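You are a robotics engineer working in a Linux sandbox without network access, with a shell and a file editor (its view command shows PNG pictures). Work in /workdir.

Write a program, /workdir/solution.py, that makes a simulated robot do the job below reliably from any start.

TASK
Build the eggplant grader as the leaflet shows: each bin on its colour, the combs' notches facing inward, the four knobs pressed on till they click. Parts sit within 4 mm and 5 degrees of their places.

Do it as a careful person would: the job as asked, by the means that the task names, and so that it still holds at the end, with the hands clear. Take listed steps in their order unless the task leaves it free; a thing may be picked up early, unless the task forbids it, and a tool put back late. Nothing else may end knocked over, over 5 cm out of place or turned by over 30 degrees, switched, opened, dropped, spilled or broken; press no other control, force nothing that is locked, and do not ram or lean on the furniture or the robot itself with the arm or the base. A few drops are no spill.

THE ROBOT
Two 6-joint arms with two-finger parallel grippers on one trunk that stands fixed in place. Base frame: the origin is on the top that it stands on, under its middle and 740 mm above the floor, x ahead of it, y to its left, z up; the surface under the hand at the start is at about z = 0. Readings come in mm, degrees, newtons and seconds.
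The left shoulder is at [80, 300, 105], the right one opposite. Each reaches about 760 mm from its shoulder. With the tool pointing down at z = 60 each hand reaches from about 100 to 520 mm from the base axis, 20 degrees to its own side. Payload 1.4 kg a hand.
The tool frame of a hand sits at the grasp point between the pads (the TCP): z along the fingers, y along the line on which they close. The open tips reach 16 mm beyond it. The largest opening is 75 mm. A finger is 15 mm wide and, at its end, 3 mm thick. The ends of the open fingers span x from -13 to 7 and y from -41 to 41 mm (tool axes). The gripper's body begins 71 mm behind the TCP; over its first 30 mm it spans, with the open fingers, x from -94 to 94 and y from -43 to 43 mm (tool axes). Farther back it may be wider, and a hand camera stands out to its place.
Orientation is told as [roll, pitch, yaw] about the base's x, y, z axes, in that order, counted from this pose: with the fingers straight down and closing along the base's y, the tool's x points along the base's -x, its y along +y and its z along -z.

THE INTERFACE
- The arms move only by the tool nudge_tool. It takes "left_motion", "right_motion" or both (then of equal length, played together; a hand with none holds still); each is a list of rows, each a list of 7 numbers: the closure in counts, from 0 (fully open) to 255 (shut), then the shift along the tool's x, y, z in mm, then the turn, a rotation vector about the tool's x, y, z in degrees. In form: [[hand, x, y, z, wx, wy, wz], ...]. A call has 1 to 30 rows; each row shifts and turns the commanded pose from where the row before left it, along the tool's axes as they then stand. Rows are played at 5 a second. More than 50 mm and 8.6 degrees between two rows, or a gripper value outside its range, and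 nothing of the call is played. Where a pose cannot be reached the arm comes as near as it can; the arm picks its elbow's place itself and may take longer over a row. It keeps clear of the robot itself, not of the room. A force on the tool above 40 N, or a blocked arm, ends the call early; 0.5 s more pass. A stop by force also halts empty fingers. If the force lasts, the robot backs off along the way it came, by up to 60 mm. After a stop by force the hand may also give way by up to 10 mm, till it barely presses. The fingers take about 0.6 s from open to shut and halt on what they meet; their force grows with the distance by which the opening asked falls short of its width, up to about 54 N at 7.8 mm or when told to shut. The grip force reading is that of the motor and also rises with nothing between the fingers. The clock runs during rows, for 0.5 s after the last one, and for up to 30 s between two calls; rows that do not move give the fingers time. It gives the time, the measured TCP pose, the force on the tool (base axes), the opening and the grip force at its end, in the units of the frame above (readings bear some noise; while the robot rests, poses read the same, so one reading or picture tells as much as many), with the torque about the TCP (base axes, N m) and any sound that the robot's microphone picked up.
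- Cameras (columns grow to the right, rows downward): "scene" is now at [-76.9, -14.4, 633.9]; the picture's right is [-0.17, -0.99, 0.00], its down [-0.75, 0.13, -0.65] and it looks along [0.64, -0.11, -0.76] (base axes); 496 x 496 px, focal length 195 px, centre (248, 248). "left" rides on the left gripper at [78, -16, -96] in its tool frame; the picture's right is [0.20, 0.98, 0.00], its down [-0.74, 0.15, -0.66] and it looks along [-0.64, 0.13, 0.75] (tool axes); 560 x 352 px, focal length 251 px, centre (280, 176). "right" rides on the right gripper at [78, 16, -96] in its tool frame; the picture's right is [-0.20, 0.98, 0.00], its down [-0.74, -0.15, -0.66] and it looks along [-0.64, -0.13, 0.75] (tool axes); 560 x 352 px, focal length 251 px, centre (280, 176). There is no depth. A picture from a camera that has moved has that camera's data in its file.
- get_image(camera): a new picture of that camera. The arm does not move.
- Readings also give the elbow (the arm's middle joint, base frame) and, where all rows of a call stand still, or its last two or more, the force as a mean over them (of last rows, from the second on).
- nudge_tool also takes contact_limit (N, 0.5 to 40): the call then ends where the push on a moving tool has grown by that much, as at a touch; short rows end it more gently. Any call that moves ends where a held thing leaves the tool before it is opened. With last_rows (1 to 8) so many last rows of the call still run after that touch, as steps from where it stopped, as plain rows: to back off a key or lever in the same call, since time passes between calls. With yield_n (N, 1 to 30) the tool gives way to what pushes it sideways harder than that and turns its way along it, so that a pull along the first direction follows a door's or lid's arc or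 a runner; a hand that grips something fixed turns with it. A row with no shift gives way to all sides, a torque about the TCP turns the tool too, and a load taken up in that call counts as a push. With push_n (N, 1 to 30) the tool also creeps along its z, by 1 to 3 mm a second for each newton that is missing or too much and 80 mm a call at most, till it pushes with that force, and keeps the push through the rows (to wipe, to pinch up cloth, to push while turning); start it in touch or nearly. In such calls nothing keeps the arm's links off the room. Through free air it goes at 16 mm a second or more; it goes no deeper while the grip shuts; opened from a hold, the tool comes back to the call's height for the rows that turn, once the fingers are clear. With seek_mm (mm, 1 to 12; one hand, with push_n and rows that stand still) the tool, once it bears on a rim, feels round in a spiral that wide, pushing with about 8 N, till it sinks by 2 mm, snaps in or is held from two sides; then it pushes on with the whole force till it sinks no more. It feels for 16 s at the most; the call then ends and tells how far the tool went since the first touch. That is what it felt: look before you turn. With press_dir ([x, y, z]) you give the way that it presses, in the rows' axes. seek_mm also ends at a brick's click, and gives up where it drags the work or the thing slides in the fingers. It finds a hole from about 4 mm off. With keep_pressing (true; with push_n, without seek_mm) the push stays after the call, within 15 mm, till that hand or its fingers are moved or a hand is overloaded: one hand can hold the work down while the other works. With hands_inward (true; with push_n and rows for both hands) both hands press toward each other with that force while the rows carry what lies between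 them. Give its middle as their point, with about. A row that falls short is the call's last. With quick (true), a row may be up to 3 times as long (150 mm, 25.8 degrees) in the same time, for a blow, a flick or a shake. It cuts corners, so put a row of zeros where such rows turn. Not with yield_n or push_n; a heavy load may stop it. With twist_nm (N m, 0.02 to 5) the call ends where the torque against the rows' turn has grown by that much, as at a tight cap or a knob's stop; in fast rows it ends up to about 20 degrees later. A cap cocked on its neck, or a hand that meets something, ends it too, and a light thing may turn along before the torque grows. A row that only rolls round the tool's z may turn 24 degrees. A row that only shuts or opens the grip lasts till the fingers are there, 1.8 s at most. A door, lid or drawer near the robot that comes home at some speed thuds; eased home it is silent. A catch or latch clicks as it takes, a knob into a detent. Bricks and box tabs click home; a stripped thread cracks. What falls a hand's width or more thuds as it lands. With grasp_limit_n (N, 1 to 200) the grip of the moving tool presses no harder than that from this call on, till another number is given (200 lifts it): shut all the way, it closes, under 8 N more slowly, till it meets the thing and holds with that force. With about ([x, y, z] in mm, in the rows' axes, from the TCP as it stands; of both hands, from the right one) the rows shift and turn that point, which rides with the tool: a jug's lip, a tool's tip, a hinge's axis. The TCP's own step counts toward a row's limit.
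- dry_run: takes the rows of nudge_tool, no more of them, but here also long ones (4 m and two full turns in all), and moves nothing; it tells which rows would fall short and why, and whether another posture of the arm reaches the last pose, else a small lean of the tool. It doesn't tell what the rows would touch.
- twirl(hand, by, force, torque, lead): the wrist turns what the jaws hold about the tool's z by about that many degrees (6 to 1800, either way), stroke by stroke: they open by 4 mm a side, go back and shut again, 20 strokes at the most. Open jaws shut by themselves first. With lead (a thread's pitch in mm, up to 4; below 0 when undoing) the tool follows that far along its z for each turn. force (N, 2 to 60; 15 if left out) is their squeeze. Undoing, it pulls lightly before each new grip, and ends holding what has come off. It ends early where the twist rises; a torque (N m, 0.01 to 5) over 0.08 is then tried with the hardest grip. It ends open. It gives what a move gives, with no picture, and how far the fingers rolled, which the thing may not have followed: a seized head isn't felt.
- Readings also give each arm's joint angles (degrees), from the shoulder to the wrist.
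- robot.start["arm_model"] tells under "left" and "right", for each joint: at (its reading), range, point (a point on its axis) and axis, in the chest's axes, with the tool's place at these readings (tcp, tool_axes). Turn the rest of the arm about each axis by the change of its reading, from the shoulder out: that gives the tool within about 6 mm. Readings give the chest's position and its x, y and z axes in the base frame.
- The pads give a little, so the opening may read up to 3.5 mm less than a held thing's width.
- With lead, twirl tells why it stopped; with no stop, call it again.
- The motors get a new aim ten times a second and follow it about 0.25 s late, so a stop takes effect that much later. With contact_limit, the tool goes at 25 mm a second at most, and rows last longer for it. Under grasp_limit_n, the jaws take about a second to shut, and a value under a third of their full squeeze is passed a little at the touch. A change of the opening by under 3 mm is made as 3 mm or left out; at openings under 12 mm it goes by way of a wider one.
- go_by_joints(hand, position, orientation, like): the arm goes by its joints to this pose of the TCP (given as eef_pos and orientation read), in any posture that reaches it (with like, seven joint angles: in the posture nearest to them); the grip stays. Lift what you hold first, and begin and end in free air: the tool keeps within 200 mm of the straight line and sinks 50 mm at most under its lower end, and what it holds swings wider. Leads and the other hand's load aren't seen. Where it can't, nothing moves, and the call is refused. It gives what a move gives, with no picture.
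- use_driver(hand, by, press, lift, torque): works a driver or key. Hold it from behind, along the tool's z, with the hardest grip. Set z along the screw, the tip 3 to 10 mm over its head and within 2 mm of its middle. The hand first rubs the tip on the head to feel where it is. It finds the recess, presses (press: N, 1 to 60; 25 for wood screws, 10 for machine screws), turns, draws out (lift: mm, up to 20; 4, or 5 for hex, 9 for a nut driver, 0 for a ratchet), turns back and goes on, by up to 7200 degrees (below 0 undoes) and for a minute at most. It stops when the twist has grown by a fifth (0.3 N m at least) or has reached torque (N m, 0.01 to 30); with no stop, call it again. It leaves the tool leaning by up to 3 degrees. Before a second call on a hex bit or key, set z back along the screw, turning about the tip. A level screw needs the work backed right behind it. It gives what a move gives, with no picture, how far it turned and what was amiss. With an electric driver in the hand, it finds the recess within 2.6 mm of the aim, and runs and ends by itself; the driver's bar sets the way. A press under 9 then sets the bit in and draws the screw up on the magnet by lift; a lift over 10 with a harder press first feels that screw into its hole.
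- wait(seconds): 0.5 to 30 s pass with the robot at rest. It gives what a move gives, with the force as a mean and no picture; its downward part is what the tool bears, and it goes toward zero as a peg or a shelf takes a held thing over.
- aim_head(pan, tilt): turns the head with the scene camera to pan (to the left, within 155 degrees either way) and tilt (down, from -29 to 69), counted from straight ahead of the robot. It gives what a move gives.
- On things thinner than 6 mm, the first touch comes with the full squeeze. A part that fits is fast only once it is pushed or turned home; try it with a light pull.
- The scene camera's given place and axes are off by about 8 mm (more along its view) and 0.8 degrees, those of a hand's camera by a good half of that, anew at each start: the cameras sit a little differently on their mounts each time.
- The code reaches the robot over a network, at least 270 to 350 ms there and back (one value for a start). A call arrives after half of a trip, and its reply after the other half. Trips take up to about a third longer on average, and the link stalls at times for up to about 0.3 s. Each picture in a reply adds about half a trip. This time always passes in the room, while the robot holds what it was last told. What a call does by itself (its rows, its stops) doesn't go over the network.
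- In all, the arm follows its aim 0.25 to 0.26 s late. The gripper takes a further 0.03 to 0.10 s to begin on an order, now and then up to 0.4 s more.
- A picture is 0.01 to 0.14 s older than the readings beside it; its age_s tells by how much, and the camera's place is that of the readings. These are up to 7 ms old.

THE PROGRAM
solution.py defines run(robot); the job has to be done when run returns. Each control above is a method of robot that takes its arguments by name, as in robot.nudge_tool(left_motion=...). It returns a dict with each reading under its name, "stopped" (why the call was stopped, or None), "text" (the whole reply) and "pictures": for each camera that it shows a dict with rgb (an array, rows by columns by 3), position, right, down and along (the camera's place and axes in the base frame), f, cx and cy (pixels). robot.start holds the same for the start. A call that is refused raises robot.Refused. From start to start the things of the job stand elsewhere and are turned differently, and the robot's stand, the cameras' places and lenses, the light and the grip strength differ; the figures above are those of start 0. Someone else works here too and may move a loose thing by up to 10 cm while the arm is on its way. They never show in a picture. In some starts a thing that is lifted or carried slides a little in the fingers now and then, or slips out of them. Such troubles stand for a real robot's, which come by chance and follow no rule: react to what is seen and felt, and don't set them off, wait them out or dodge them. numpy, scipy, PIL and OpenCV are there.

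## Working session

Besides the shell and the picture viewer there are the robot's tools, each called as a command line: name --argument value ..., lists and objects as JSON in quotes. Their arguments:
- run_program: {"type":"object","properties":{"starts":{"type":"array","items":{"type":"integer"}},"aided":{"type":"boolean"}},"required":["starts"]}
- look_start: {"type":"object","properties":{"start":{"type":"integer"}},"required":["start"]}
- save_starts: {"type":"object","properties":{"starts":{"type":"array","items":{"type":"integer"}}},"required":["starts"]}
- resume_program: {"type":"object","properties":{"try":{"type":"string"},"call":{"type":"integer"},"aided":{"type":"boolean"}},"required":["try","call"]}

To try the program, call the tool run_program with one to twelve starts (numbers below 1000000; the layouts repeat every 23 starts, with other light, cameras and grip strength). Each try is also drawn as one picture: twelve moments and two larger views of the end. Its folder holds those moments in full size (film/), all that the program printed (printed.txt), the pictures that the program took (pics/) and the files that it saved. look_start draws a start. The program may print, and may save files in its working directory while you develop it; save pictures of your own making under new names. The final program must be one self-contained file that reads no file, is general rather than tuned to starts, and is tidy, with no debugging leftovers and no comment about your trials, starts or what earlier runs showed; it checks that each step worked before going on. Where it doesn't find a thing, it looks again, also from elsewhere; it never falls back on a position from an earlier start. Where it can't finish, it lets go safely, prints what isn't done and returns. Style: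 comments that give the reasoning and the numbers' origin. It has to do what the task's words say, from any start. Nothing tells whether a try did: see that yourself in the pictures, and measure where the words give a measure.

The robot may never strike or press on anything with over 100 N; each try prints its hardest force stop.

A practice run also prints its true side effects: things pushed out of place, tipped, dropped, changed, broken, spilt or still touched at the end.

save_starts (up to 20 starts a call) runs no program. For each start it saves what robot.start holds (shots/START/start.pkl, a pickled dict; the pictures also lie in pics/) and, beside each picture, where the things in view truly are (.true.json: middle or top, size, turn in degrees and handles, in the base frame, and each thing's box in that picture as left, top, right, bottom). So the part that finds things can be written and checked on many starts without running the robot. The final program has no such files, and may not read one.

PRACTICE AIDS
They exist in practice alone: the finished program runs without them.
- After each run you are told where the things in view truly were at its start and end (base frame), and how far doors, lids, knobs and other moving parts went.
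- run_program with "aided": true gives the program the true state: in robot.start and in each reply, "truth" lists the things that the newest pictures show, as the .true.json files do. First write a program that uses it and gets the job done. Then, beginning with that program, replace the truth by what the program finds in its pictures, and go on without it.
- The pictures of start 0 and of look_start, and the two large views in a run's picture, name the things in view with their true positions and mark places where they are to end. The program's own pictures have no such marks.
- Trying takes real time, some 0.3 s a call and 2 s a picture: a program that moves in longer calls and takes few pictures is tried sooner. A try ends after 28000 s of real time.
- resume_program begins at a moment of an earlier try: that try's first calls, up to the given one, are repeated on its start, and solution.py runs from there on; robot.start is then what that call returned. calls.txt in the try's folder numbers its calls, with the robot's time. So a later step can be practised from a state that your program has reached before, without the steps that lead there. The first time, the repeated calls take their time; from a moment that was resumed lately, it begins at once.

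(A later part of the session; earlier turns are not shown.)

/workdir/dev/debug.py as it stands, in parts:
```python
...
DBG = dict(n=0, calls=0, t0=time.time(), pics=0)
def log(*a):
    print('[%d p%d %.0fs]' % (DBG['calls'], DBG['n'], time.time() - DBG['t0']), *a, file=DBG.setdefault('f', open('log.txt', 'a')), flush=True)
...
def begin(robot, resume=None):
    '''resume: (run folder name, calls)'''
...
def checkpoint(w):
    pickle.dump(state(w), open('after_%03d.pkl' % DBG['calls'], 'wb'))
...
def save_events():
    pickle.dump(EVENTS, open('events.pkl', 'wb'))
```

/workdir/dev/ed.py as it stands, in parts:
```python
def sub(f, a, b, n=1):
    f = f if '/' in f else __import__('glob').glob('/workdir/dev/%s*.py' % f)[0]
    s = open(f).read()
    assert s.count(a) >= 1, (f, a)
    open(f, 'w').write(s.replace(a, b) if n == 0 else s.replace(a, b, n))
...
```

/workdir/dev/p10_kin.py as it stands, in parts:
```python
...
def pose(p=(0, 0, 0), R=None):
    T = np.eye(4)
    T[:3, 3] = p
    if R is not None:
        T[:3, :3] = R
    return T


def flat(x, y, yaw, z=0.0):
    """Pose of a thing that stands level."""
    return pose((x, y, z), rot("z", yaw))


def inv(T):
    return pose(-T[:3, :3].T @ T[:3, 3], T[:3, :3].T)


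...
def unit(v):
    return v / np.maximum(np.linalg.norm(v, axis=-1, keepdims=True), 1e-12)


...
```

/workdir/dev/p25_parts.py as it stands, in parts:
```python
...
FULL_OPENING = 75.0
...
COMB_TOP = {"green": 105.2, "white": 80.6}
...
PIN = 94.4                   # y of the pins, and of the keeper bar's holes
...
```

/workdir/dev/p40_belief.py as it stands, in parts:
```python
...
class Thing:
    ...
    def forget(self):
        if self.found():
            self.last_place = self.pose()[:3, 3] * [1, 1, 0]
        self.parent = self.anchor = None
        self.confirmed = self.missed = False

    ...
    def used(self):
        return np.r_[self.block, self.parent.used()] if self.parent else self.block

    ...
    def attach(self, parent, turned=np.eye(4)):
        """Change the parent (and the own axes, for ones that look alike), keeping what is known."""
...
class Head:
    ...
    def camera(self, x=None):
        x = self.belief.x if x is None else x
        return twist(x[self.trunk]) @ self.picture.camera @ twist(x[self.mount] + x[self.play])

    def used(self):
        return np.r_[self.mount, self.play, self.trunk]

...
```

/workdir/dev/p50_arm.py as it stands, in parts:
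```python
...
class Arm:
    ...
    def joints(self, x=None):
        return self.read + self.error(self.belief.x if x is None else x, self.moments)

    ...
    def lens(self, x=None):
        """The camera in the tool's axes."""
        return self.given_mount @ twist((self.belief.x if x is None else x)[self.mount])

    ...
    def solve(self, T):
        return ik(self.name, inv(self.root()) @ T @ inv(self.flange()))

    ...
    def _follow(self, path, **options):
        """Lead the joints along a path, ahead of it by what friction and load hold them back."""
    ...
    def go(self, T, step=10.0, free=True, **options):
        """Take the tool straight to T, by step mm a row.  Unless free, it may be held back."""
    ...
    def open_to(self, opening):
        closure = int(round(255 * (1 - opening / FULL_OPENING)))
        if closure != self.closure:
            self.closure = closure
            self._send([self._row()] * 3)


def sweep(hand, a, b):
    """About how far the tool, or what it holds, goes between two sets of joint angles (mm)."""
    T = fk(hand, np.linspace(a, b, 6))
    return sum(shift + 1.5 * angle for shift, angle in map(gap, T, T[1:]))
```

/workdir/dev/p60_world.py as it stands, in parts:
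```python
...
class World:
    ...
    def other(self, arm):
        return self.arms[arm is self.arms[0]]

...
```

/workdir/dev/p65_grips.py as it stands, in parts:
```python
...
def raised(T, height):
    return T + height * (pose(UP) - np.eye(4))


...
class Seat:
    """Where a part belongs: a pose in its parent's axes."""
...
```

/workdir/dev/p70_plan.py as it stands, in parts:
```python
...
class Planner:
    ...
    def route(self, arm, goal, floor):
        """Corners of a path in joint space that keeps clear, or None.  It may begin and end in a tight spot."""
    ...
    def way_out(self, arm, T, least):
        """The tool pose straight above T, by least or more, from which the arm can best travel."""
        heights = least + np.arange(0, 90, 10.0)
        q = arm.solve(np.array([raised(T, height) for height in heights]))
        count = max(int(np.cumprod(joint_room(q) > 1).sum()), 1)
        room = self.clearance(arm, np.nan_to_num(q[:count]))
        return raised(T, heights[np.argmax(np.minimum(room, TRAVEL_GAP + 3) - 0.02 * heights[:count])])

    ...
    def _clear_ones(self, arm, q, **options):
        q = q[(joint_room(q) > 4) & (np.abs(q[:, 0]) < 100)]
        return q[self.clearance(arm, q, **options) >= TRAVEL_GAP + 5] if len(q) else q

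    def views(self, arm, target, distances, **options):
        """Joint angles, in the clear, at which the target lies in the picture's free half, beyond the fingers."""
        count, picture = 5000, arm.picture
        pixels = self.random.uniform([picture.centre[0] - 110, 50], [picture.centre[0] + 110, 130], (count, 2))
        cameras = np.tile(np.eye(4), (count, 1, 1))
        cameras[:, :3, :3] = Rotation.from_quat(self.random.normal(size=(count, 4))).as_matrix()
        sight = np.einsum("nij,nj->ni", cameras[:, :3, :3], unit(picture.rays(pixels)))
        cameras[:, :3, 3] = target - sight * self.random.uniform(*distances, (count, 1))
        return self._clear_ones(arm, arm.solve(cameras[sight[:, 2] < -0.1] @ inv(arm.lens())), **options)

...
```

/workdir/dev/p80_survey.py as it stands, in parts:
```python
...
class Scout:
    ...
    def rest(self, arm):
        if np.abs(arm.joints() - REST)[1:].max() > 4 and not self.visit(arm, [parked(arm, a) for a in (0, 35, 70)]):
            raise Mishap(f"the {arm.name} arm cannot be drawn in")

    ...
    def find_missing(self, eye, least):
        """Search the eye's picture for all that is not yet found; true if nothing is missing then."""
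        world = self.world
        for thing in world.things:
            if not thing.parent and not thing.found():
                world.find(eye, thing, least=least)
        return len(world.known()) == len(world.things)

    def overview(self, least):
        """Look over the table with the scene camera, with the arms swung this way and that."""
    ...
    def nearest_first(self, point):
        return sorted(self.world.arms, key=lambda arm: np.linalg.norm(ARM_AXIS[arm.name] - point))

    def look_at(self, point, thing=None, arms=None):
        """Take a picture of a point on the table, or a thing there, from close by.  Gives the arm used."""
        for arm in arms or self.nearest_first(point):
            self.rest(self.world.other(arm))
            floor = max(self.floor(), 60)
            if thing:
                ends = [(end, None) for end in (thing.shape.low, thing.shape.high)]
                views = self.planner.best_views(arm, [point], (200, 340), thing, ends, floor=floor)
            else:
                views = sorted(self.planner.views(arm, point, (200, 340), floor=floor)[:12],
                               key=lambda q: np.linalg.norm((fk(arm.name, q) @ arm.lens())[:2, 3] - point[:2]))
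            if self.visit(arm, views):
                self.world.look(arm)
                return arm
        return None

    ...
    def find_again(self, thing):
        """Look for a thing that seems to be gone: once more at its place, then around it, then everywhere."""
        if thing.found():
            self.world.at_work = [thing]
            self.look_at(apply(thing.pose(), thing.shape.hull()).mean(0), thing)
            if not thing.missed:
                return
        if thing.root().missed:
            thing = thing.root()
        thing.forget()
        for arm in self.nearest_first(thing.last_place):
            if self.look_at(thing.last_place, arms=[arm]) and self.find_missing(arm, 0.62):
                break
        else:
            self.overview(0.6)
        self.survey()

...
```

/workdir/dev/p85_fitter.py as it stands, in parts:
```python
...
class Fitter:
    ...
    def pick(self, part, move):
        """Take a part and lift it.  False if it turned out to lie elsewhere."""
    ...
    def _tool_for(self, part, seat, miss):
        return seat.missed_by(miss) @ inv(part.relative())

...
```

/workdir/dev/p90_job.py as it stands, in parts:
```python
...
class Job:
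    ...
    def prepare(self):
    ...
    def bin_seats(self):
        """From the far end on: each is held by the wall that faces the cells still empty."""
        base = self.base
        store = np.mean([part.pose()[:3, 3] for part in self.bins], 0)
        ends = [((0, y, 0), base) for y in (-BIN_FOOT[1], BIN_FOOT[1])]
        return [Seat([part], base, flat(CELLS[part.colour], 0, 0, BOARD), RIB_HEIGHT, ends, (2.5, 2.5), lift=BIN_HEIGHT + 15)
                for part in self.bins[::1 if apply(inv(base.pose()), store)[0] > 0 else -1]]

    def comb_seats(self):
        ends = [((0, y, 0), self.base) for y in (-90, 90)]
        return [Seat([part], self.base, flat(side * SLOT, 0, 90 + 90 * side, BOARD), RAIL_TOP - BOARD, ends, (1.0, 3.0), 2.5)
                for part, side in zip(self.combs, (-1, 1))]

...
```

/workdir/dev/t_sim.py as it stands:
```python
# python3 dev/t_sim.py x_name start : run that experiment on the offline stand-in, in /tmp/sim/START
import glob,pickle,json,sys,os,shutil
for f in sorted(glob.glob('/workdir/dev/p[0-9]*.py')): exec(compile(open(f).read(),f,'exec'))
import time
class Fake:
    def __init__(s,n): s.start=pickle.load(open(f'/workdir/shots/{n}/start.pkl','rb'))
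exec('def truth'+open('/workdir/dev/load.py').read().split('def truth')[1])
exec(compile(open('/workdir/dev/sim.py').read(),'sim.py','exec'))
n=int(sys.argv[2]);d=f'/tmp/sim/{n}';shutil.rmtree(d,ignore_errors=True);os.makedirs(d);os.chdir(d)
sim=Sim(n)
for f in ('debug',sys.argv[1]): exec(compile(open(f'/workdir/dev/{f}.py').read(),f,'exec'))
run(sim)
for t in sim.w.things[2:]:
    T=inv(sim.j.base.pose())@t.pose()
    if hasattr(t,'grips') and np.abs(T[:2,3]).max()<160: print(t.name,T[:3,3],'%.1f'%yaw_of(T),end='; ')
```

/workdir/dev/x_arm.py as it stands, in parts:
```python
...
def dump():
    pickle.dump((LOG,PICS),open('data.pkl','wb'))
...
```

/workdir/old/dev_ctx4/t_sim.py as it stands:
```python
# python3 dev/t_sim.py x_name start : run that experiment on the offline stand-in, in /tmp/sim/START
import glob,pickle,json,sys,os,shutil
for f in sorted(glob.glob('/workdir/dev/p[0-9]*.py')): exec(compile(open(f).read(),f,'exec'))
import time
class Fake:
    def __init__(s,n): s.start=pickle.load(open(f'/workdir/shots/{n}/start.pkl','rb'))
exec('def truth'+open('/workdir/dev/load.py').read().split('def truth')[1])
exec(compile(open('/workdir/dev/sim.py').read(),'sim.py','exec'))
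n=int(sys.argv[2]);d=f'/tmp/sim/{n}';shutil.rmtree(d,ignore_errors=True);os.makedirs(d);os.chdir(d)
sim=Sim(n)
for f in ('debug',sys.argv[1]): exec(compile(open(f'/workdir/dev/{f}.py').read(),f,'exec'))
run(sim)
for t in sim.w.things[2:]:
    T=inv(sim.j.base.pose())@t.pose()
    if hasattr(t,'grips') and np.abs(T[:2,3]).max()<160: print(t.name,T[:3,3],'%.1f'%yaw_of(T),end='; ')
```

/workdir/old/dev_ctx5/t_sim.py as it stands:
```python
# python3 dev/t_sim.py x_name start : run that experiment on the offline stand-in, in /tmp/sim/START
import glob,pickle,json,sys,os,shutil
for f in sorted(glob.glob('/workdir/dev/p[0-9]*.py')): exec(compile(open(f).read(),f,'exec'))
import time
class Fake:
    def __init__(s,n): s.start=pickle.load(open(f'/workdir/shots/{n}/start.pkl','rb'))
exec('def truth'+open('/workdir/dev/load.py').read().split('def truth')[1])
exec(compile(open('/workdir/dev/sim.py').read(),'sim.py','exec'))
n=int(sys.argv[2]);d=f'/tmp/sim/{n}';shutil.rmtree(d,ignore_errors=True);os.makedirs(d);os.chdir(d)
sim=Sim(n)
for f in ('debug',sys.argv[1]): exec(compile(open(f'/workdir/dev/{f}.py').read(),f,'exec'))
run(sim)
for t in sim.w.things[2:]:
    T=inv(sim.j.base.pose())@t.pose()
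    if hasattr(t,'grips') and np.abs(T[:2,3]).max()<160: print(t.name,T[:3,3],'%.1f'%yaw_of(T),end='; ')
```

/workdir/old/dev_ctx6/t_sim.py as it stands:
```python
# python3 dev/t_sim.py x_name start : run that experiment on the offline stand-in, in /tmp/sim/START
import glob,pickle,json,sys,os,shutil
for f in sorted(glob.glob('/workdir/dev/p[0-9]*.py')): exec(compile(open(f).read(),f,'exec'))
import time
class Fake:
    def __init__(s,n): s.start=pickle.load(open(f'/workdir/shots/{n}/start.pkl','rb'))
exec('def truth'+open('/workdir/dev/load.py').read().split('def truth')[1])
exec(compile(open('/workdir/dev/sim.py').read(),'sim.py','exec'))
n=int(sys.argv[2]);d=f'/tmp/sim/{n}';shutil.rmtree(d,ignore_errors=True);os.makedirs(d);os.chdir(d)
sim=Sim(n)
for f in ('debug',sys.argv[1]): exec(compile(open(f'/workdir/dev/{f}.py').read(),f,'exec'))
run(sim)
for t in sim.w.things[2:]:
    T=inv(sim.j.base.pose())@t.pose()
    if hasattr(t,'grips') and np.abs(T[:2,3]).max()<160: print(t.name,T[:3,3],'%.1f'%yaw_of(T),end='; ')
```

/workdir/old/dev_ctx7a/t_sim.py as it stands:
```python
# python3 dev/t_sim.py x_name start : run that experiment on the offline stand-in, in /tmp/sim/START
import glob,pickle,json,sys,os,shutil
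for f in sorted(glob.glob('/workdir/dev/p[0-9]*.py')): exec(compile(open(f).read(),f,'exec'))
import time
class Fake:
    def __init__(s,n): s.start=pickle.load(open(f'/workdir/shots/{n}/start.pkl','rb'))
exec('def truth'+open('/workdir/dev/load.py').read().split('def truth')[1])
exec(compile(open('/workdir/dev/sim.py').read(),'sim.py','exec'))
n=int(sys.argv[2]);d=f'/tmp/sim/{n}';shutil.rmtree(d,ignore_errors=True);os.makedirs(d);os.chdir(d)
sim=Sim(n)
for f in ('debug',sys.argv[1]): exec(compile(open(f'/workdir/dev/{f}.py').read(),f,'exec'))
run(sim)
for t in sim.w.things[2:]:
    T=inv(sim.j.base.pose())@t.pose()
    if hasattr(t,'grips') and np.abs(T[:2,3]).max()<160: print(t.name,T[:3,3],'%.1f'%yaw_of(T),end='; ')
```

View /workdir/v/a1.png

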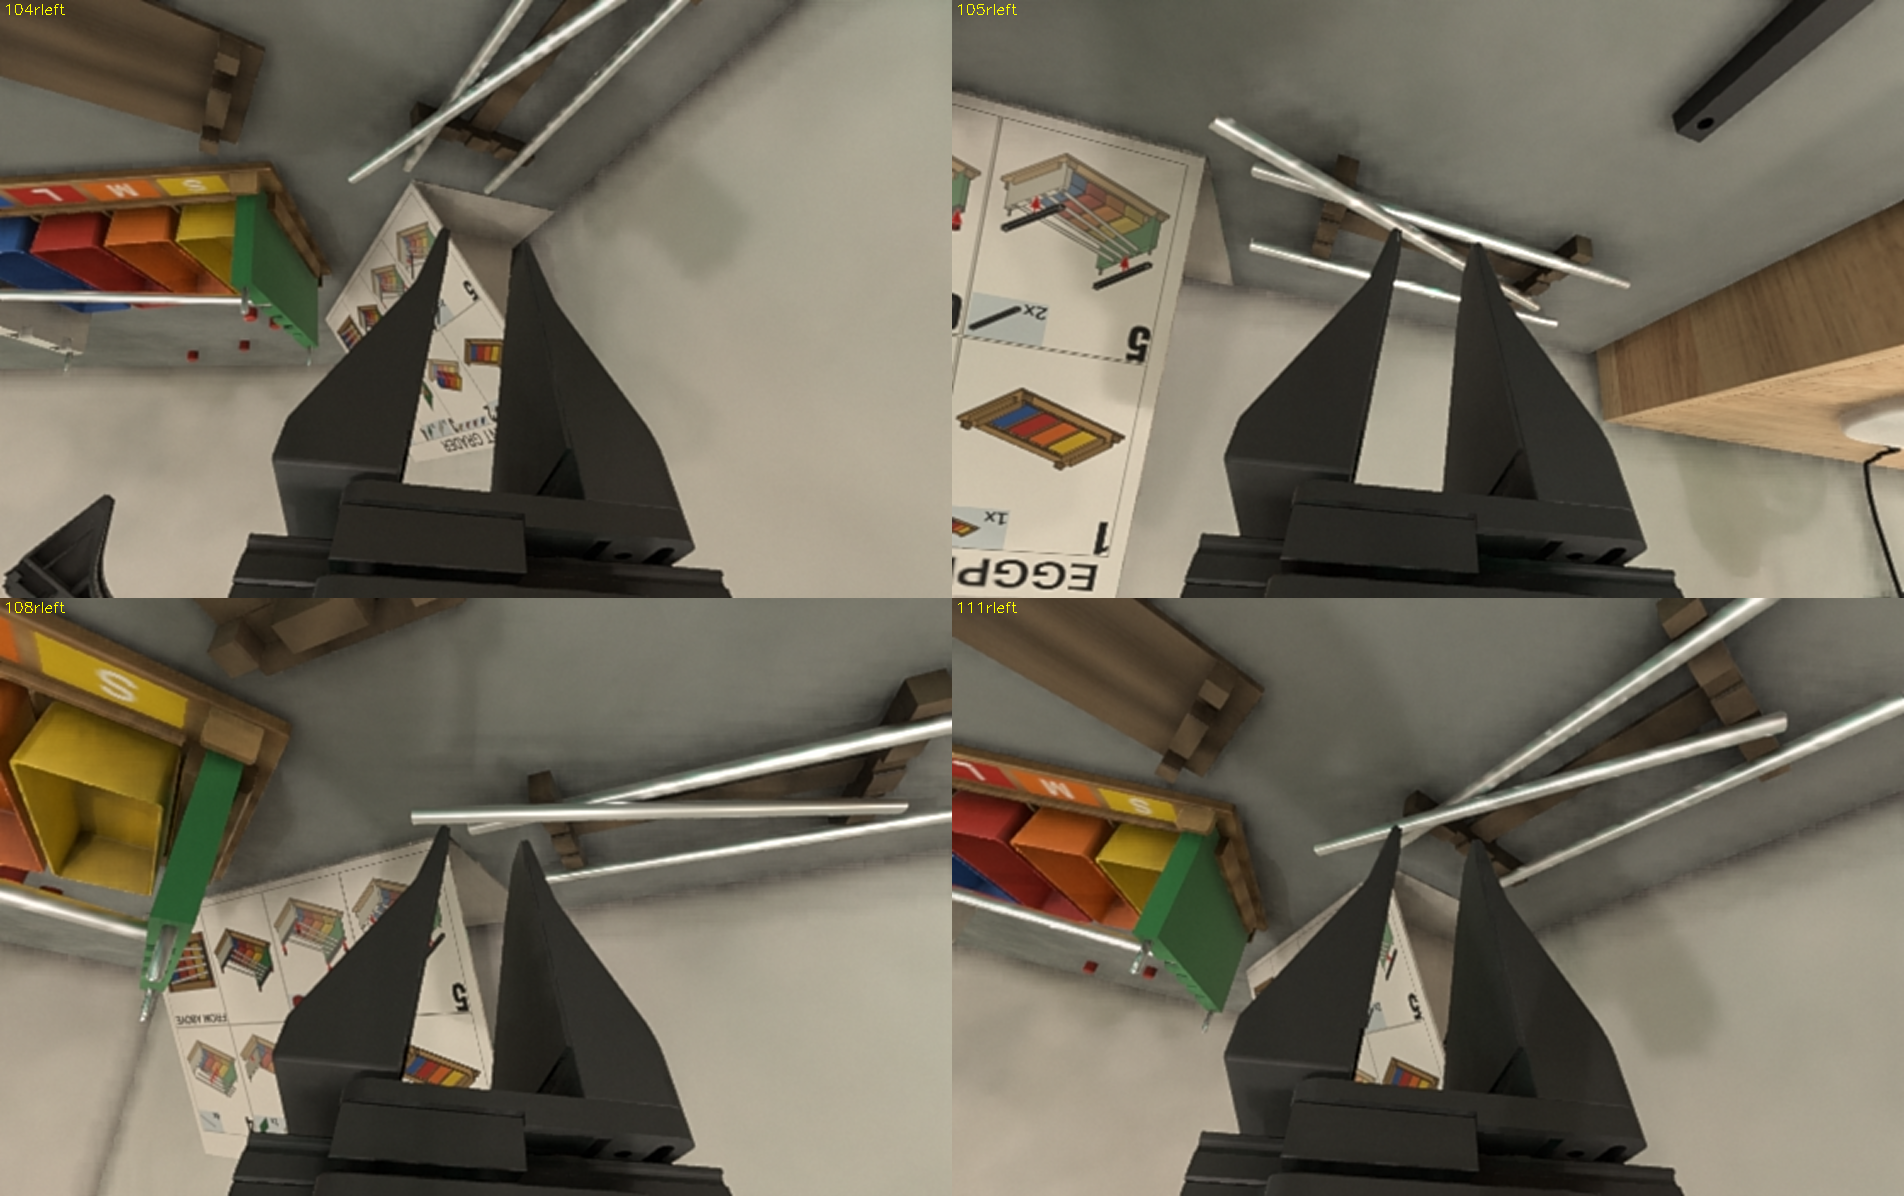

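View /workdir/v/a2.png

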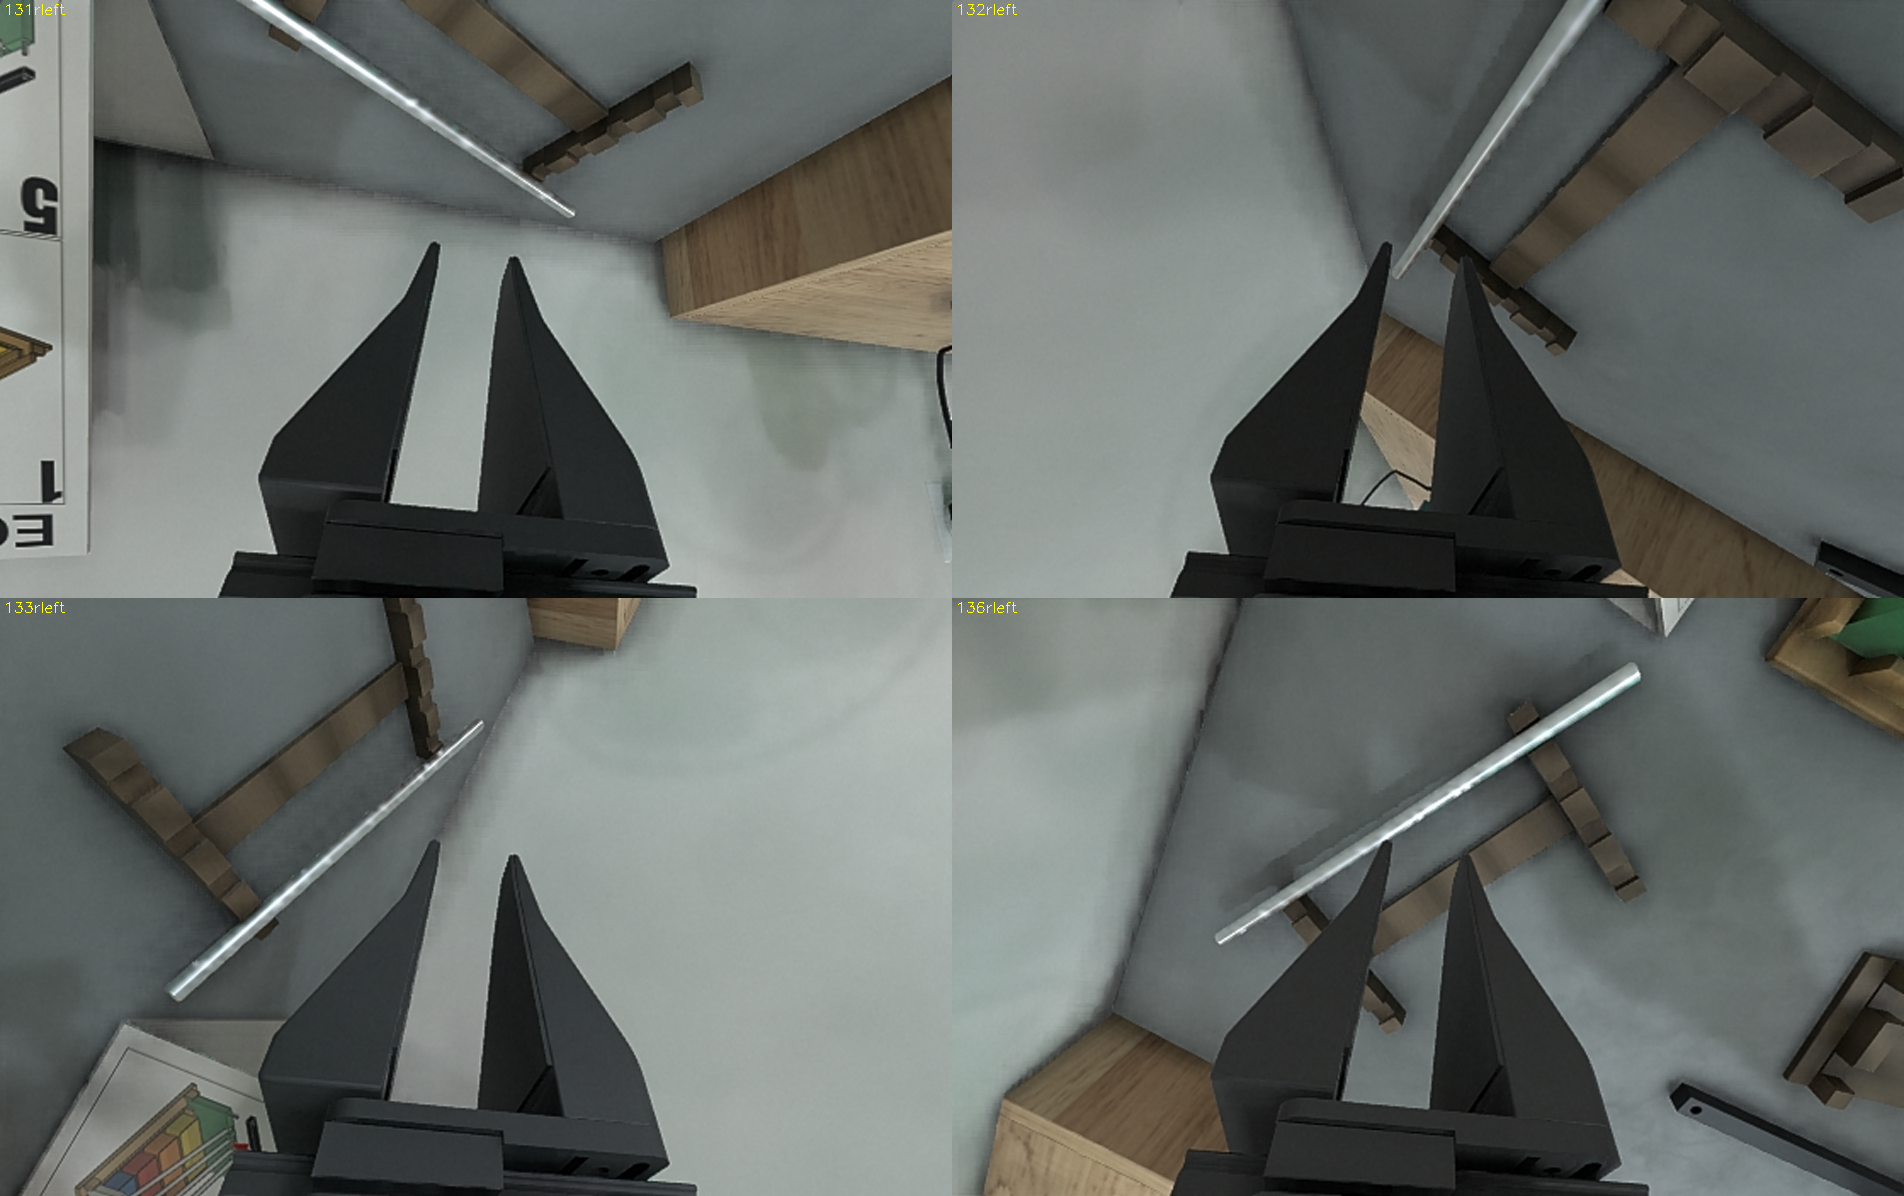

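View /workdir/v/a3.png

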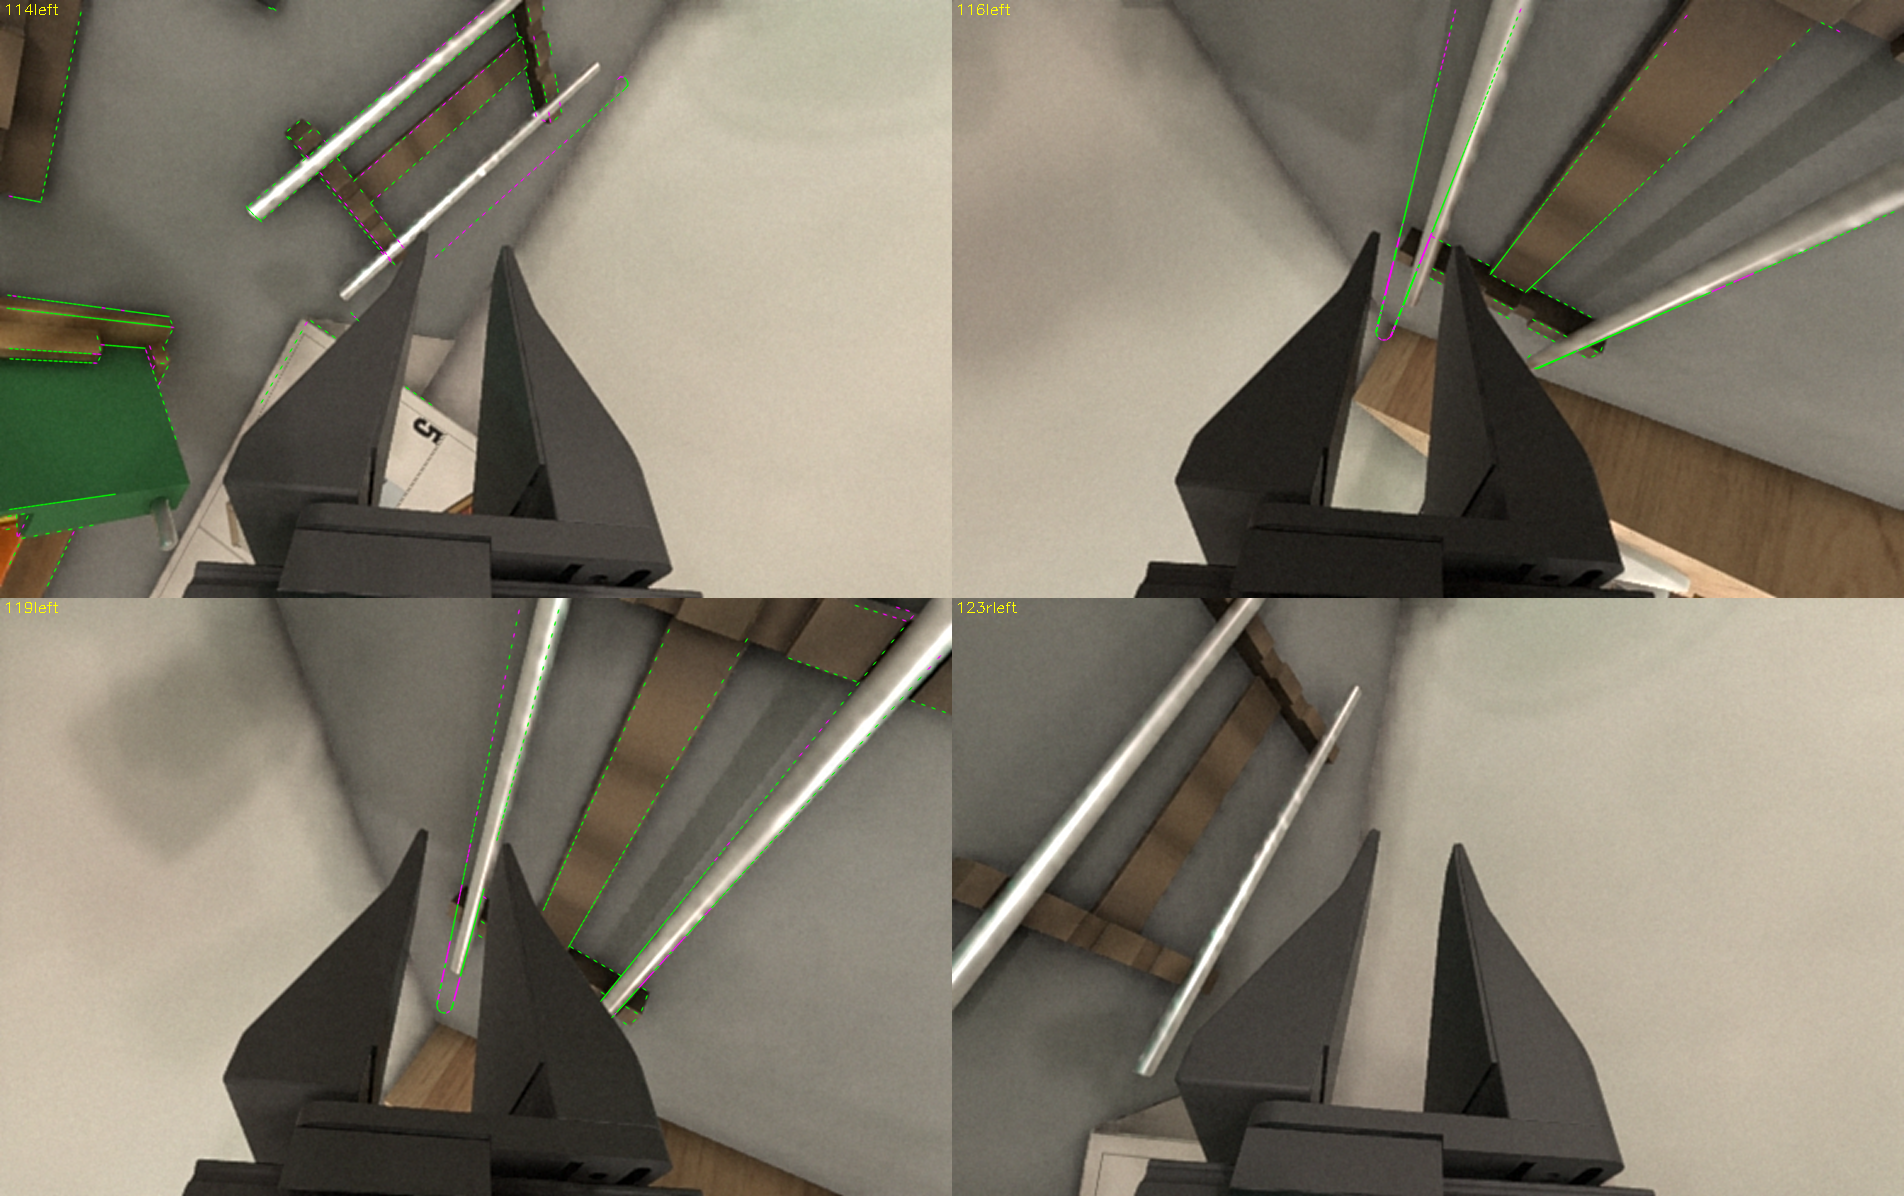

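```bash
cd /workdir; cat dev/p20_shapes.py; sed -n 1,95p dev/p10_kin.py; cat dev/ed.py; cat build.sh
```

```text
# ---------------------------------------------------------------------------
# Shapes: convex solids that hide and collide, and edges to find in pictures
# ---------------------------------------------------------------------------

MAX_PLANES = 12
PAINTS = ("table", "wood", "yellow", "orange", "red", "blue", "green", "white", "black",
          "steel", "brown", "robot")
PAINT = {name: i for i, name in enumerate(PAINTS)}
LOOK_ALIKE = {"steel": "white", "brown": "black", "robot": "black"}
TONE = np.array([PAINT[LOOK_ALIKE.get(name, name)] for name in PAINTS])


def hull_planes(corners):
    """Outward planes (n, d; n.x + d <= 0 inside) of a convex solid."""
    planes = ConvexHull(corners).equations
    same = np.abs(planes[:, None] - planes[None]).max(-1) < 1e-5
    return planes[~np.tril(same, -1).any(1)]


def box_corners(x, y, z):
    return np.array([(a, b, c) for a in x for b in y for c in z], float)


def ring(centre, radius, count=10):
    """Points of a level circle."""
    a = np.arange(count) * 2 * np.pi / count
    return np.asarray(centre, float) + radius * np.c_[np.cos(a), np.sin(a), 0 * a]


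BALL_CORNERS = np.concatenate([ring((0, 0, np.sin(a)), np.cos(a)) for a in np.radians([-70, -35, 0, 35, 70])])


def dotted(points, spacing):
    """Points along a polyline, no farther apart than spacing."""
    points = np.asarray(points, float)
    pieces = [np.linspace(a, b, int(np.linalg.norm(b - a) / spacing) + 1, endpoint=False)
              for a, b in zip(points, points[1:])]
    return np.concatenate(pieces + [points[-1:]])


class Shape:
    """A rigid part in its own axes."""

    def __init__(self):
        self.corners = []
        self.planes = np.zeros((0, MAX_PLANES, 4))
        self.paints = []
        self.low, self.high = np.full(3, np.inf), np.full(3, -np.inf)
        self.edges = []          # (from, to)
        self.rims = []           # tops of thin walls, whose far edge stands out: (from, to, wall outward)
        self.rounds = []         # cylinders, whose outline depends on the view: (from, to, radius)
        self.marks = []          # what to search for: (paint, heights above, point on it, point beside it)

    def solid(self, corners, paint):
        corners = np.asarray(corners, float)
        planes = hull_planes(corners)
        self.corners.append(corners)
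        self.planes = np.concatenate([self.planes, planes[None, np.arange(MAX_PLANES) % len(planes)]])
        self.paints.append(PAINT[paint])
        self.low, self.high = np.minimum(self.low, corners.min(0)), np.maximum(self.high, corners.max(0))

    def line(self, points, closed=False):
        points = np.asarray(points, float)
        for i in range(len(points) - (not closed)):
            self.edges.append((points[i], points[(i + 1) % len(points)]))

    def rectangle(self, x, y, z):
        self.line([(x[0], y[0], z), (x[1], y[0], z), (x[1], y[1], z), (x[0], y[1], z)], closed=True)

    def uprights(self, x, y, z):
        for a in x:
            for b in y:
                self.line([(a, b, z[0]), (a, b, z[1])])

    def box(self, x, y, z, paint):
        self.solid(box_corners(x, y, z), paint)

    def block(self, x, y, z, paint):
        """A box with its upper and upright edges."""
        self.box(x, y, z, paint)
        self.rectangle(x, y, z[1])
        self.uprights(x, y, z)

    def post(self, x, y, z, radius, paint):
        """Upright cylinder."""
        self.solid(np.r_[ring((x, y, z[0]), radius), ring((x, y, z[1]), radius)], paint)
        self.rounds.append((np.array([x, y, z[0]], float), np.array([x, y, z[1]], float), radius))

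    def mark(self, x, y, heights, paint, margin, count):
        """Mark a rectangle that is long in y by pairs of points, margin inside and outside its sides."""
        inset = min(margin, (x[1] - x[0]) / 2)
        for side in (0, 1):
            out = 2 * side - 1
            for b in np.linspace(y[0], y[1], 2 * count + 1)[1::2]:
                self.marks.append((paint, heights, (x[side] - out * inset, b, 0), (x[side] + out * margin, b, 0)))
            for a in np.linspace(x[0] + inset, x[1] - inset, count // 2 + 2)[1:-1]:
                self.marks.append((paint, heights, (a, y[side] - out * margin, 0), (a, y[side] + out * margin, 0)))

    def hull(self):
        return box_corners(*zip(self.low, self.high))

    def outline(self, eye, up):
        """All edges as seen from eye, as an array (n, 2, 3); eye and up are in the shape's axes."""
        edges = list(self.edges)
        for a, b, wall in np.array(self.rims, float):
            edges.append(np.array([a, b]) - wall * (np.dot(eye - a, wall) > 0))
        for a, b, radius in self.rounds:
            axis = unit(b - a)
            to_eye = eye - a - axis * np.dot(eye - a, axis)
            c = min(radius / max(np.linalg.norm(to_eye), 1e-6), 1.0)
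            to_eye = unit(to_eye)
            for side in (-1, 1):
                off = radius * (c * to_eye + side * np.sqrt(1 - c * c) * np.cross(axis, to_eye))
                if off @ up > -0.55 * radius:      # a rod's underside mirrors the table, so it has no outline
                    edges.append((a + off, b + off))
        return np.array(edges).reshape(-1, 2, 3)

    def distance(self, points, enough):
        """How far points are from the shape at least; beyond enough, just from its bounding box."""
        far = np.linalg.norm(np.maximum(np.maximum(self.low - points, points - self.high), 0), axis=-1)
        near = far < enough
        if near.any():
            planes = self.planes.reshape(-1, 4).astype(np.float32)
            heights = points[near].astype(np.float32) @ planes[:, :3].T + planes[:, 3]
            exact = heights.reshape(len(heights), -1, MAX_PLANES).max(2).min(1)
            far[near] = np.where(far[near] > 0, np.maximum(far[near], exact), exact)
        return far


def cast(bodies, rays):
    """First hit of rays from the origin on bodies [(shape, pose)].

    Gives the ray parameter, the paint, the face's normal and the body's number (-1: none).
    """
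    depth = np.full(len(rays), np.inf)
    paint = np.zeros(len(rays), int)
    normal = np.zeros((len(rays), 3))
    owner = np.full(len(rays), -1)
    directions = unit(rays)

    def aimed_at(corners, among):
        towards = unit(corners.mean(0))
        cone = (unit(corners) @ towards).min()
        return among[directions[among] @ towards >= cone] if cone > 0 else among

    for number, (shape, T) in enumerate(bodies):
        around = aimed_at(apply(T, shape.hull()), np.arange(len(rays)))
        for corners, planes, colour in zip(shape.corners, shape.planes, shape.paints) if len(around) else ():
            near = aimed_at(apply(T, corners), around)
            if not len(near):
                continue
            n = planes[:, :3] @ T[:3, :3].T
            slope = n @ rays[near].T
            t = (n @ T[:3, 3] - planes[:, 3])[:, None] / np.where(np.abs(slope) < 1e-9, 1e-9, slope)
            entries = np.where(slope < 0, t, -np.inf)
            enter = entries.max(0)
            hit = (enter < np.where(slope >= 0, t, np.inf).min(0)) & (enter > 0) & (enter < depth[near])
            rows = near[hit]
            depth[rows], paint[rows], owner[rows] = enter[hit], colour, number
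            normal[rows] = n[entries[:, hit].argmax(0)]
    return depth, paint, normal, owner


def behind_balls(points, balls):
    """Which points are hidden from the origin by balls (rows of x, y, z, radius)."""
    reach = np.linalg.norm(points, axis=1, keepdims=True)
    along = np.clip(points / reach @ balls[:, :3].T, 0, reach)
    apart = (balls[:, :3] ** 2).sum(1) - 2 * along * (points / reach @ balls[:, :3].T) + along ** 2
    return (apart < balls[:, 3] ** 2).any(1)
import re
from collections import namedtuple
from contextlib import contextmanager, suppress
from functools import lru_cache, partial
from itertools import cycle

import numpy as np
import cv2
from scipy.linalg import block_diag
from scipy.ndimage import gaussian_filter1d
from scipy.optimize import linear_sum_assignment
from scipy.sparse.csgraph import dijkstra
from scipy.spatial import ConvexHull
from scipy.spatial.distance import cdist
from scipy.spatial.transform import Rotation

# ---------------------------------------------------------------------------
# Poses (4 x 4 matrices, mm) and the arms' kinematics
# ---------------------------------------------------------------------------

DOWN = np.diag([-1.0, 1.0, -1.0])      # the tool's axes at orientation [0, 0, 0]
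UP = np.array([0.0, 0.0, 1.0])
HANDS = ("left", "right")


def rot(axis, degrees):
    """Rotation matrix about "x", "y", "z" or a unit vector."""
    if isinstance(axis, str):
        axis = np.eye(3)["xyz".index(axis)]
    return turn(np.asarray(axis, float) * degrees)


def pose(p=(0, 0, 0), R=None):
    T = np.eye(4)
    T[:3, 3] = p
    if R is not None:
        T[:3, :3] = R
    return T


def flat(x, y, yaw, z=0.0):
    """Pose of a thing that stands level."""
    return pose((x, y, z), rot("z", yaw))


def inv(T):
    return pose(-T[:3, :3].T @ T[:3, 3], T[:3, :3].T)


def apply(T, points):
    return np.asarray(points, float) @ T[:3, :3].T + T[:3, 3]


def shifted(T, d):
    """T moved by d along the axes of the frame that T is given in."""
    return pose(T[:3, 3] + d, T[:3, :3])


def rotvec(R):
    """Rotation vector in degrees."""
    if np.trace(R) < 2.9:
        return np.degrees(Rotation.from_matrix(R).as_rotvec())
    v = np.array([R[2, 1] - R[1, 2], R[0, 2] - R[2, 0], R[1, 0] - R[0, 1]]) / 2      # far quicker
    return np.degrees(v * (1 + v @ v / 6 + 0.075 * (v @ v) ** 2))


def turn(v):
    """Rotation matrix of a rotation vector in degrees."""
    return cv2.Rodrigues(np.radians(np.array(v, float)))[0]


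def twist(v):
    """Pose from a shift (mm) and a rotation vector (degrees)."""
    return pose(v[:3], turn(v[3:6]))


def untwist(T):
    return np.r_[T[:3, 3], rotvec(T[:3, :3])]


def gap(A, B):
    """Distance (mm) and angle (degrees) between two poses."""
    return np.linalg.norm(A[:3, 3] - B[:3, 3]), np.linalg.norm(rotvec(A[:3, :3].T @ B[:3, :3]))


def blend(A, B, s):
    """The pose a share s of the straight way from A to B."""
    R = A[:3, :3] @ turn(s * rotvec(A[:3, :3].T @ B[:3, :3]))
    return pose(A[:3, 3] + s * (B[:3, 3] - A[:3, 3]), R)


def yaw_of(T):
    return np.degrees(np.arctan2(T[1, 0], T[0, 0]))


def sub(f, a, b, n=1):
    f = f if '/' in f else __import__('glob').glob('/workdir/dev/%s*.py' % f)[0]
    s = open(f).read()
    assert s.count(a) >= 1, (f, a)
    open(f, 'w').write(s.replace(a, b) if n == 0 else s.replace(a, b, n))
def cut(f, start, end, new):
    f = __import__('glob').glob('/workdir/dev/%s*.py' % f)[0]
    s = open(f).read(); a = s.index(start); b = s.index(end, a) if end else len(s)
    open(f, 'w').write(s[:a] + new + s[b:])
#!/bin/bash
# build.sh            -> final solution.py;  build.sh x_name -> with debug layer and that experiment's run()
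cd /workdir
if [ -z "$1" ]; then cat dev/p[0-9]*.py > solution.py; else cat dev/p[0-9]*.py dev/debug.py dev/$1.py > solution.py; fi
python3 -m py_compile solution.py && wc -l solution.py
```

```bash
cd /workdir; cp -r dev old/dev_ctx8a 2>/dev/null; rm -f old/dev_ctx8a/*.pkl
python3 - <<'E'
exec(open('/workdir/dev/ed.py').read())
sub('p70','''    def views(self, arm, target, distances, **options):
        """Joint angles, in the clear, at which the target lies in the picture's free half, beyond the fingers."""''','''    def views(self, arm, target, distances, unlike=(), **options):
        """Joint angles, in the clear, at which the target lies in the picture's free half, beyond the fingers.

        unlike: places of cameras from which these have to be well apart, as seen from the target.
        """''')
sub('p70','''        return self._clear_ones(arm, arm.solve(cameras[sight[:, 2] < -0.1] @ inv(arm.lens())), **options)''','''        new = (sight @ unit(target - np.reshape(unlike, (-1, 3))).T < np.cos(np.radians(32))).all(1)
        return self._clear_ones(arm, arm.solve(cameras[new & (sight[:, 2] < -0.1)] @ inv(arm.lens())), **options)''')
sub('p80','''    def look_at(self, point, thing=None, arms=None):
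        """Take a picture of a point on the table, or a thing there, from close by.  Gives the arm used."""
        for arm in arms or self.nearest_first(point):
            self.rest(self.world.other(arm))
            floor = max(self.floor(), 60)
''','''    def look_at(self, point, thing=None, unlike=(), floor=60):
        """Take a picture of a point on the table, or a thing there, from close by.  Gives the arm used."""
        floor = max(self.floor(), floor)
        for arm in self.nearest_first(point):
            self.rest(self.world.other(arm))
''')
sub('p80','views = sorted(self.planner.views(arm, point, (200, 340), floor=floor)[:12],','views = sorted(self.planner.views(arm, point, (200, 340), unlike, floor=floor)[:12],')
sub('p80','''        for arm in self.nearest_first(thing.last_place):
            if self.look_at(thing.last_place, arms=[arm]) and self.find_missing(arm, 0.62):
                break
        else:
            self.overview(0.6)''','''        arm = self.look_at(thing.last_place)
        if not (arm and self.find_missing(arm, 0.62)):
            self.overview(0.6)''')
E
grep -n "def unit" -A4 dev/p10_kin.py; python3 - <<'E'
import pickle
s=pickle.load(open('/workdir/runs/026_start11/snap/105.pkl','rb'))
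t=s['truth']; t=t['things'] if isinstance(t,dict) else t
for x in t: print(x)
E
```

```text
100:def unit(v):
101-    return v / np.maximum(np.linalg.norm(v, axis=-1, keepdims=True), 1e-12)
102-
103-
104-def tool_pose(p, yaw=0.0, lean=0.0, roll=0.0):
{'name': 'grader base', 'centre': [320.0, -112.0, 16.0], 'size': [326.0, 228.0, 32.0], 'yaw': -156.0, 'tilt': 0, 'foot_top_z': [0.0, 32.0]}
{'name': 'size bin', 'centre': [405.0, -76.0, 32.0], 'size': [56.0, 151.0, 40.0], 'yaw': -156.0, 'tilt': 0, 'foot_top_z': [12.0, 52.0]}
{'name': 'size bin', 'centre': [349.0, -100.0, 32.0], 'size': [56.0, 151.0, 40.0], 'yaw': -156.0, 'tilt': 0, 'foot_top_z': [12.0, 52.0]}
{'name': 'size bin', 'centre': [294.0, -126.0, 32.0], 'size': [56.0, 151.0, 40.0], 'yaw': -155.0, 'tilt': 0, 'foot_top_z': [12.0, 52.0]}
{'name': 'size bin', 'centre': [237.0, -149.0, 32.0], 'size': [56.0, 151.0, 40.0], 'yaw': 24.0, 'tilt': 0, 'foot_top_z': [12.0, 52.0]}
{'name': 'tall comb', 'centre': [446.0, -55.0, 76.0], 'size': [16.0, 208.0, 128.0], 'yaw': -156.0, 'tilt': 0, 'foot_top_z': [12.0, 141.0]}
{'name': 'keeper bar', 'centre': [225.0, 248.0, 7.0], 'size': [16.0, 208.0, 14.0], 'yaw': -85.0, 'tilt': 0, 'foot_top_z': [0.0, 14.0]}
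{'name': 'short comb', 'centre': [193.0, -169.0, 64.0], 'size': [16.0, 208.0, 104.0], 'yaw': -156.0, 'tilt': 0, 'foot_top_z': [12.0, 116.0]}
{'name': 'keeper bar', 'centre': [323.0, 329.0, 7.0], 'size': [16.0, 208.0, 14.0], 'yaw': -93.0, 'tilt': 0, 'foot_top_z': [0.0, 14.0]}
{'name': 'grading rod', 'centre': [543.0, 248.0, 18.0], 'size': [10.0, 10.0, 286.0], 'yaw': 175.0, 'tilt': 90, 'foot_top_z': [12.0, 24.0]}
{'name': 'grading rod', 'centre': [551.0, 220.0, 27.0], 'size': [10.0, 10.0, 286.0], 'yaw': -36.0, 'tilt': 87, 'foot_top_z': [14.0, 40.0]}
{'name': 'grading rod', 'centre': [296.0, -55.0, 98.0], 'size': [10.0, 10.0, 286.0], 'yaw': -65.0, 'tilt': 85, 'foot_top_z': [77.0, 118.0]}
{'name': 'grading rod', 'centre': [635.0, 240.0, 18.0], 'size': [10.0, 10.0, 286.0], 'yaw': 175.0, 'tilt': 90, 'foot_top_z': [12.0, 24.0]}
{'name': 'push knob', 'centre': [424.0, -328.0, 9.0], 'size': [19.0, 19.0, 18.0], 'yaw': -162.0, 'tilt': 0, 'foot_top_z': [0.0, 19.0]}
{'name': 'push knob', 'centre': [333.0, -577.0, 9.0], 'size': [19.0, 19.0, 18.0], 'yaw': -156.0, 'tilt': 0, 'foot_top_z': [0.0, 19.0]}
{'name': 'comb holder', 'centre': [312.0, 136.0, 11.0], 'size': [100.0, 180.0, 22.0], 'yaw': -98.0, 'tilt': 0, 'foot_top_z': [0.0, 22.0]}
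```

```bash
cd /workdir; cat > dev/x_drop.py <<'E'
def run(robot):
    job = begin(robot)
    w, scout, planner, fitter = job.world, job.scout, job.planner, job.fitter
    job.prepare(); checkpoint(w)
    rnd = np.random.default_rng(int(time.time() * 1000) % 100000)
    bins, combs = job.bin_seats(), job.comb_seats()
    def virtual(parts, k, z, y=0.0):
        return Seat(parts, job.base, combs[k].T @ pose((0, y, COMB_TOP[job.combs[k].colour] + z)), 20, [((0, 0, 0), None)])
    plan = [(p, virtual(job.knobs, k // 2, 14, (-PIN, PIN)[k % 2])) for k, p in enumerate(job.knobs)]
    plan += [(p, virtual(job.keepers, 0, 0)) for p in job.keepers]
    plan += [(p, Seat(job.rods, job.base, flat(0, 0, 90, 97), 12, [((0, 0, 0), None)])) for p in job.rods[1:3]]
    plan += [(s.parts[0], s) for s in bins[:2] + combs]
    drops = []
    for part, seat in plan:
        try:
            move = planner.move(part, seat)
            if not move or not fitter.pick(part, move): continue
            arm = move.arm
            before = part.pose()
            if rnd.random() < 0.45:
                how = 'lift'
                arm.go(raised(arm.pose(), rnd.uniform(0, 15)), step=6, free=False)
                before = part.pose(); arm.held = None
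                arm.open_to(part.grips.wide)
            else:
                above = fitter._tool_for(part, move.seat, np.array([[0, 0, move.seat.depth + 2.0]]))
                corners = planner.route(arm, arm.solve(planner.way_out(arm, above, 16)), scout.floor())
                if not corners: corners = [arm.joints()]
                share = rnd.uniform(0.15, 0.9); how = 'travel %.2f' % share
                end = arm.joints() + share * (corners[0] - arm.joints())
                count = max(int(sweep(arm.name, arm.joints(), end) / 25), 1) + 3
                path = np.linspace(arm.joints(), end, count + 1)[1:]
                n, row = [0], arm._row
                def late(step=np.eye(4)):
                    n[0] += 1
                    if n[0] >= count - 2: arm.closure = int(round(255 * (1 - part.grips.wide / FULL_OPENING)))
                    return row(step)
                arm._row, arm.held = late, None
                arm._follow(path)
                del arm._row
                before = part.pose()
            arm.lift = 0.0
            part.attach(None); part.forget()
            arm.go(planner.way_out(arm, arm.pose(), 25), free=False)
            first, unlike = DBG['n'] + 1, []
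            for _ in range(4):
                eye = scout.look_at(part.last_place, unlike=unlike, floor=100)
                if eye: unlike.append(eye.camera()[:3, 3])
            drops.append(dict(thing=w.things.index(part), before=before, snaps=list(range(first, DBG['n'] + 1)), how=how))
            log('DROP', part.name, how, before[:3, 3], drops[-1]['snaps'])
            pickle.dump(drops, open('drops.pkl', 'wb'))
        except Mishap as e:
            log('skip', e)
            for a in w.arms:
                if a.held:
                    a.held.attach(None); a.held.forget(); a.held = None; a.lift = 0.0; a.open_to(40)
    save_events()
    print('drops', len(drops), 'calls', DBG['calls'])
E
./build.sh x_drop; (OMP_NUM_THREADS=1 timeout 500 python3 dev/t_sim.py x_drop 3 2>&1 | tail -15)
```

```text
2889 solution.py
drops 12 calls 346
knob [113.8 141.   53.5] -1.0; 
```

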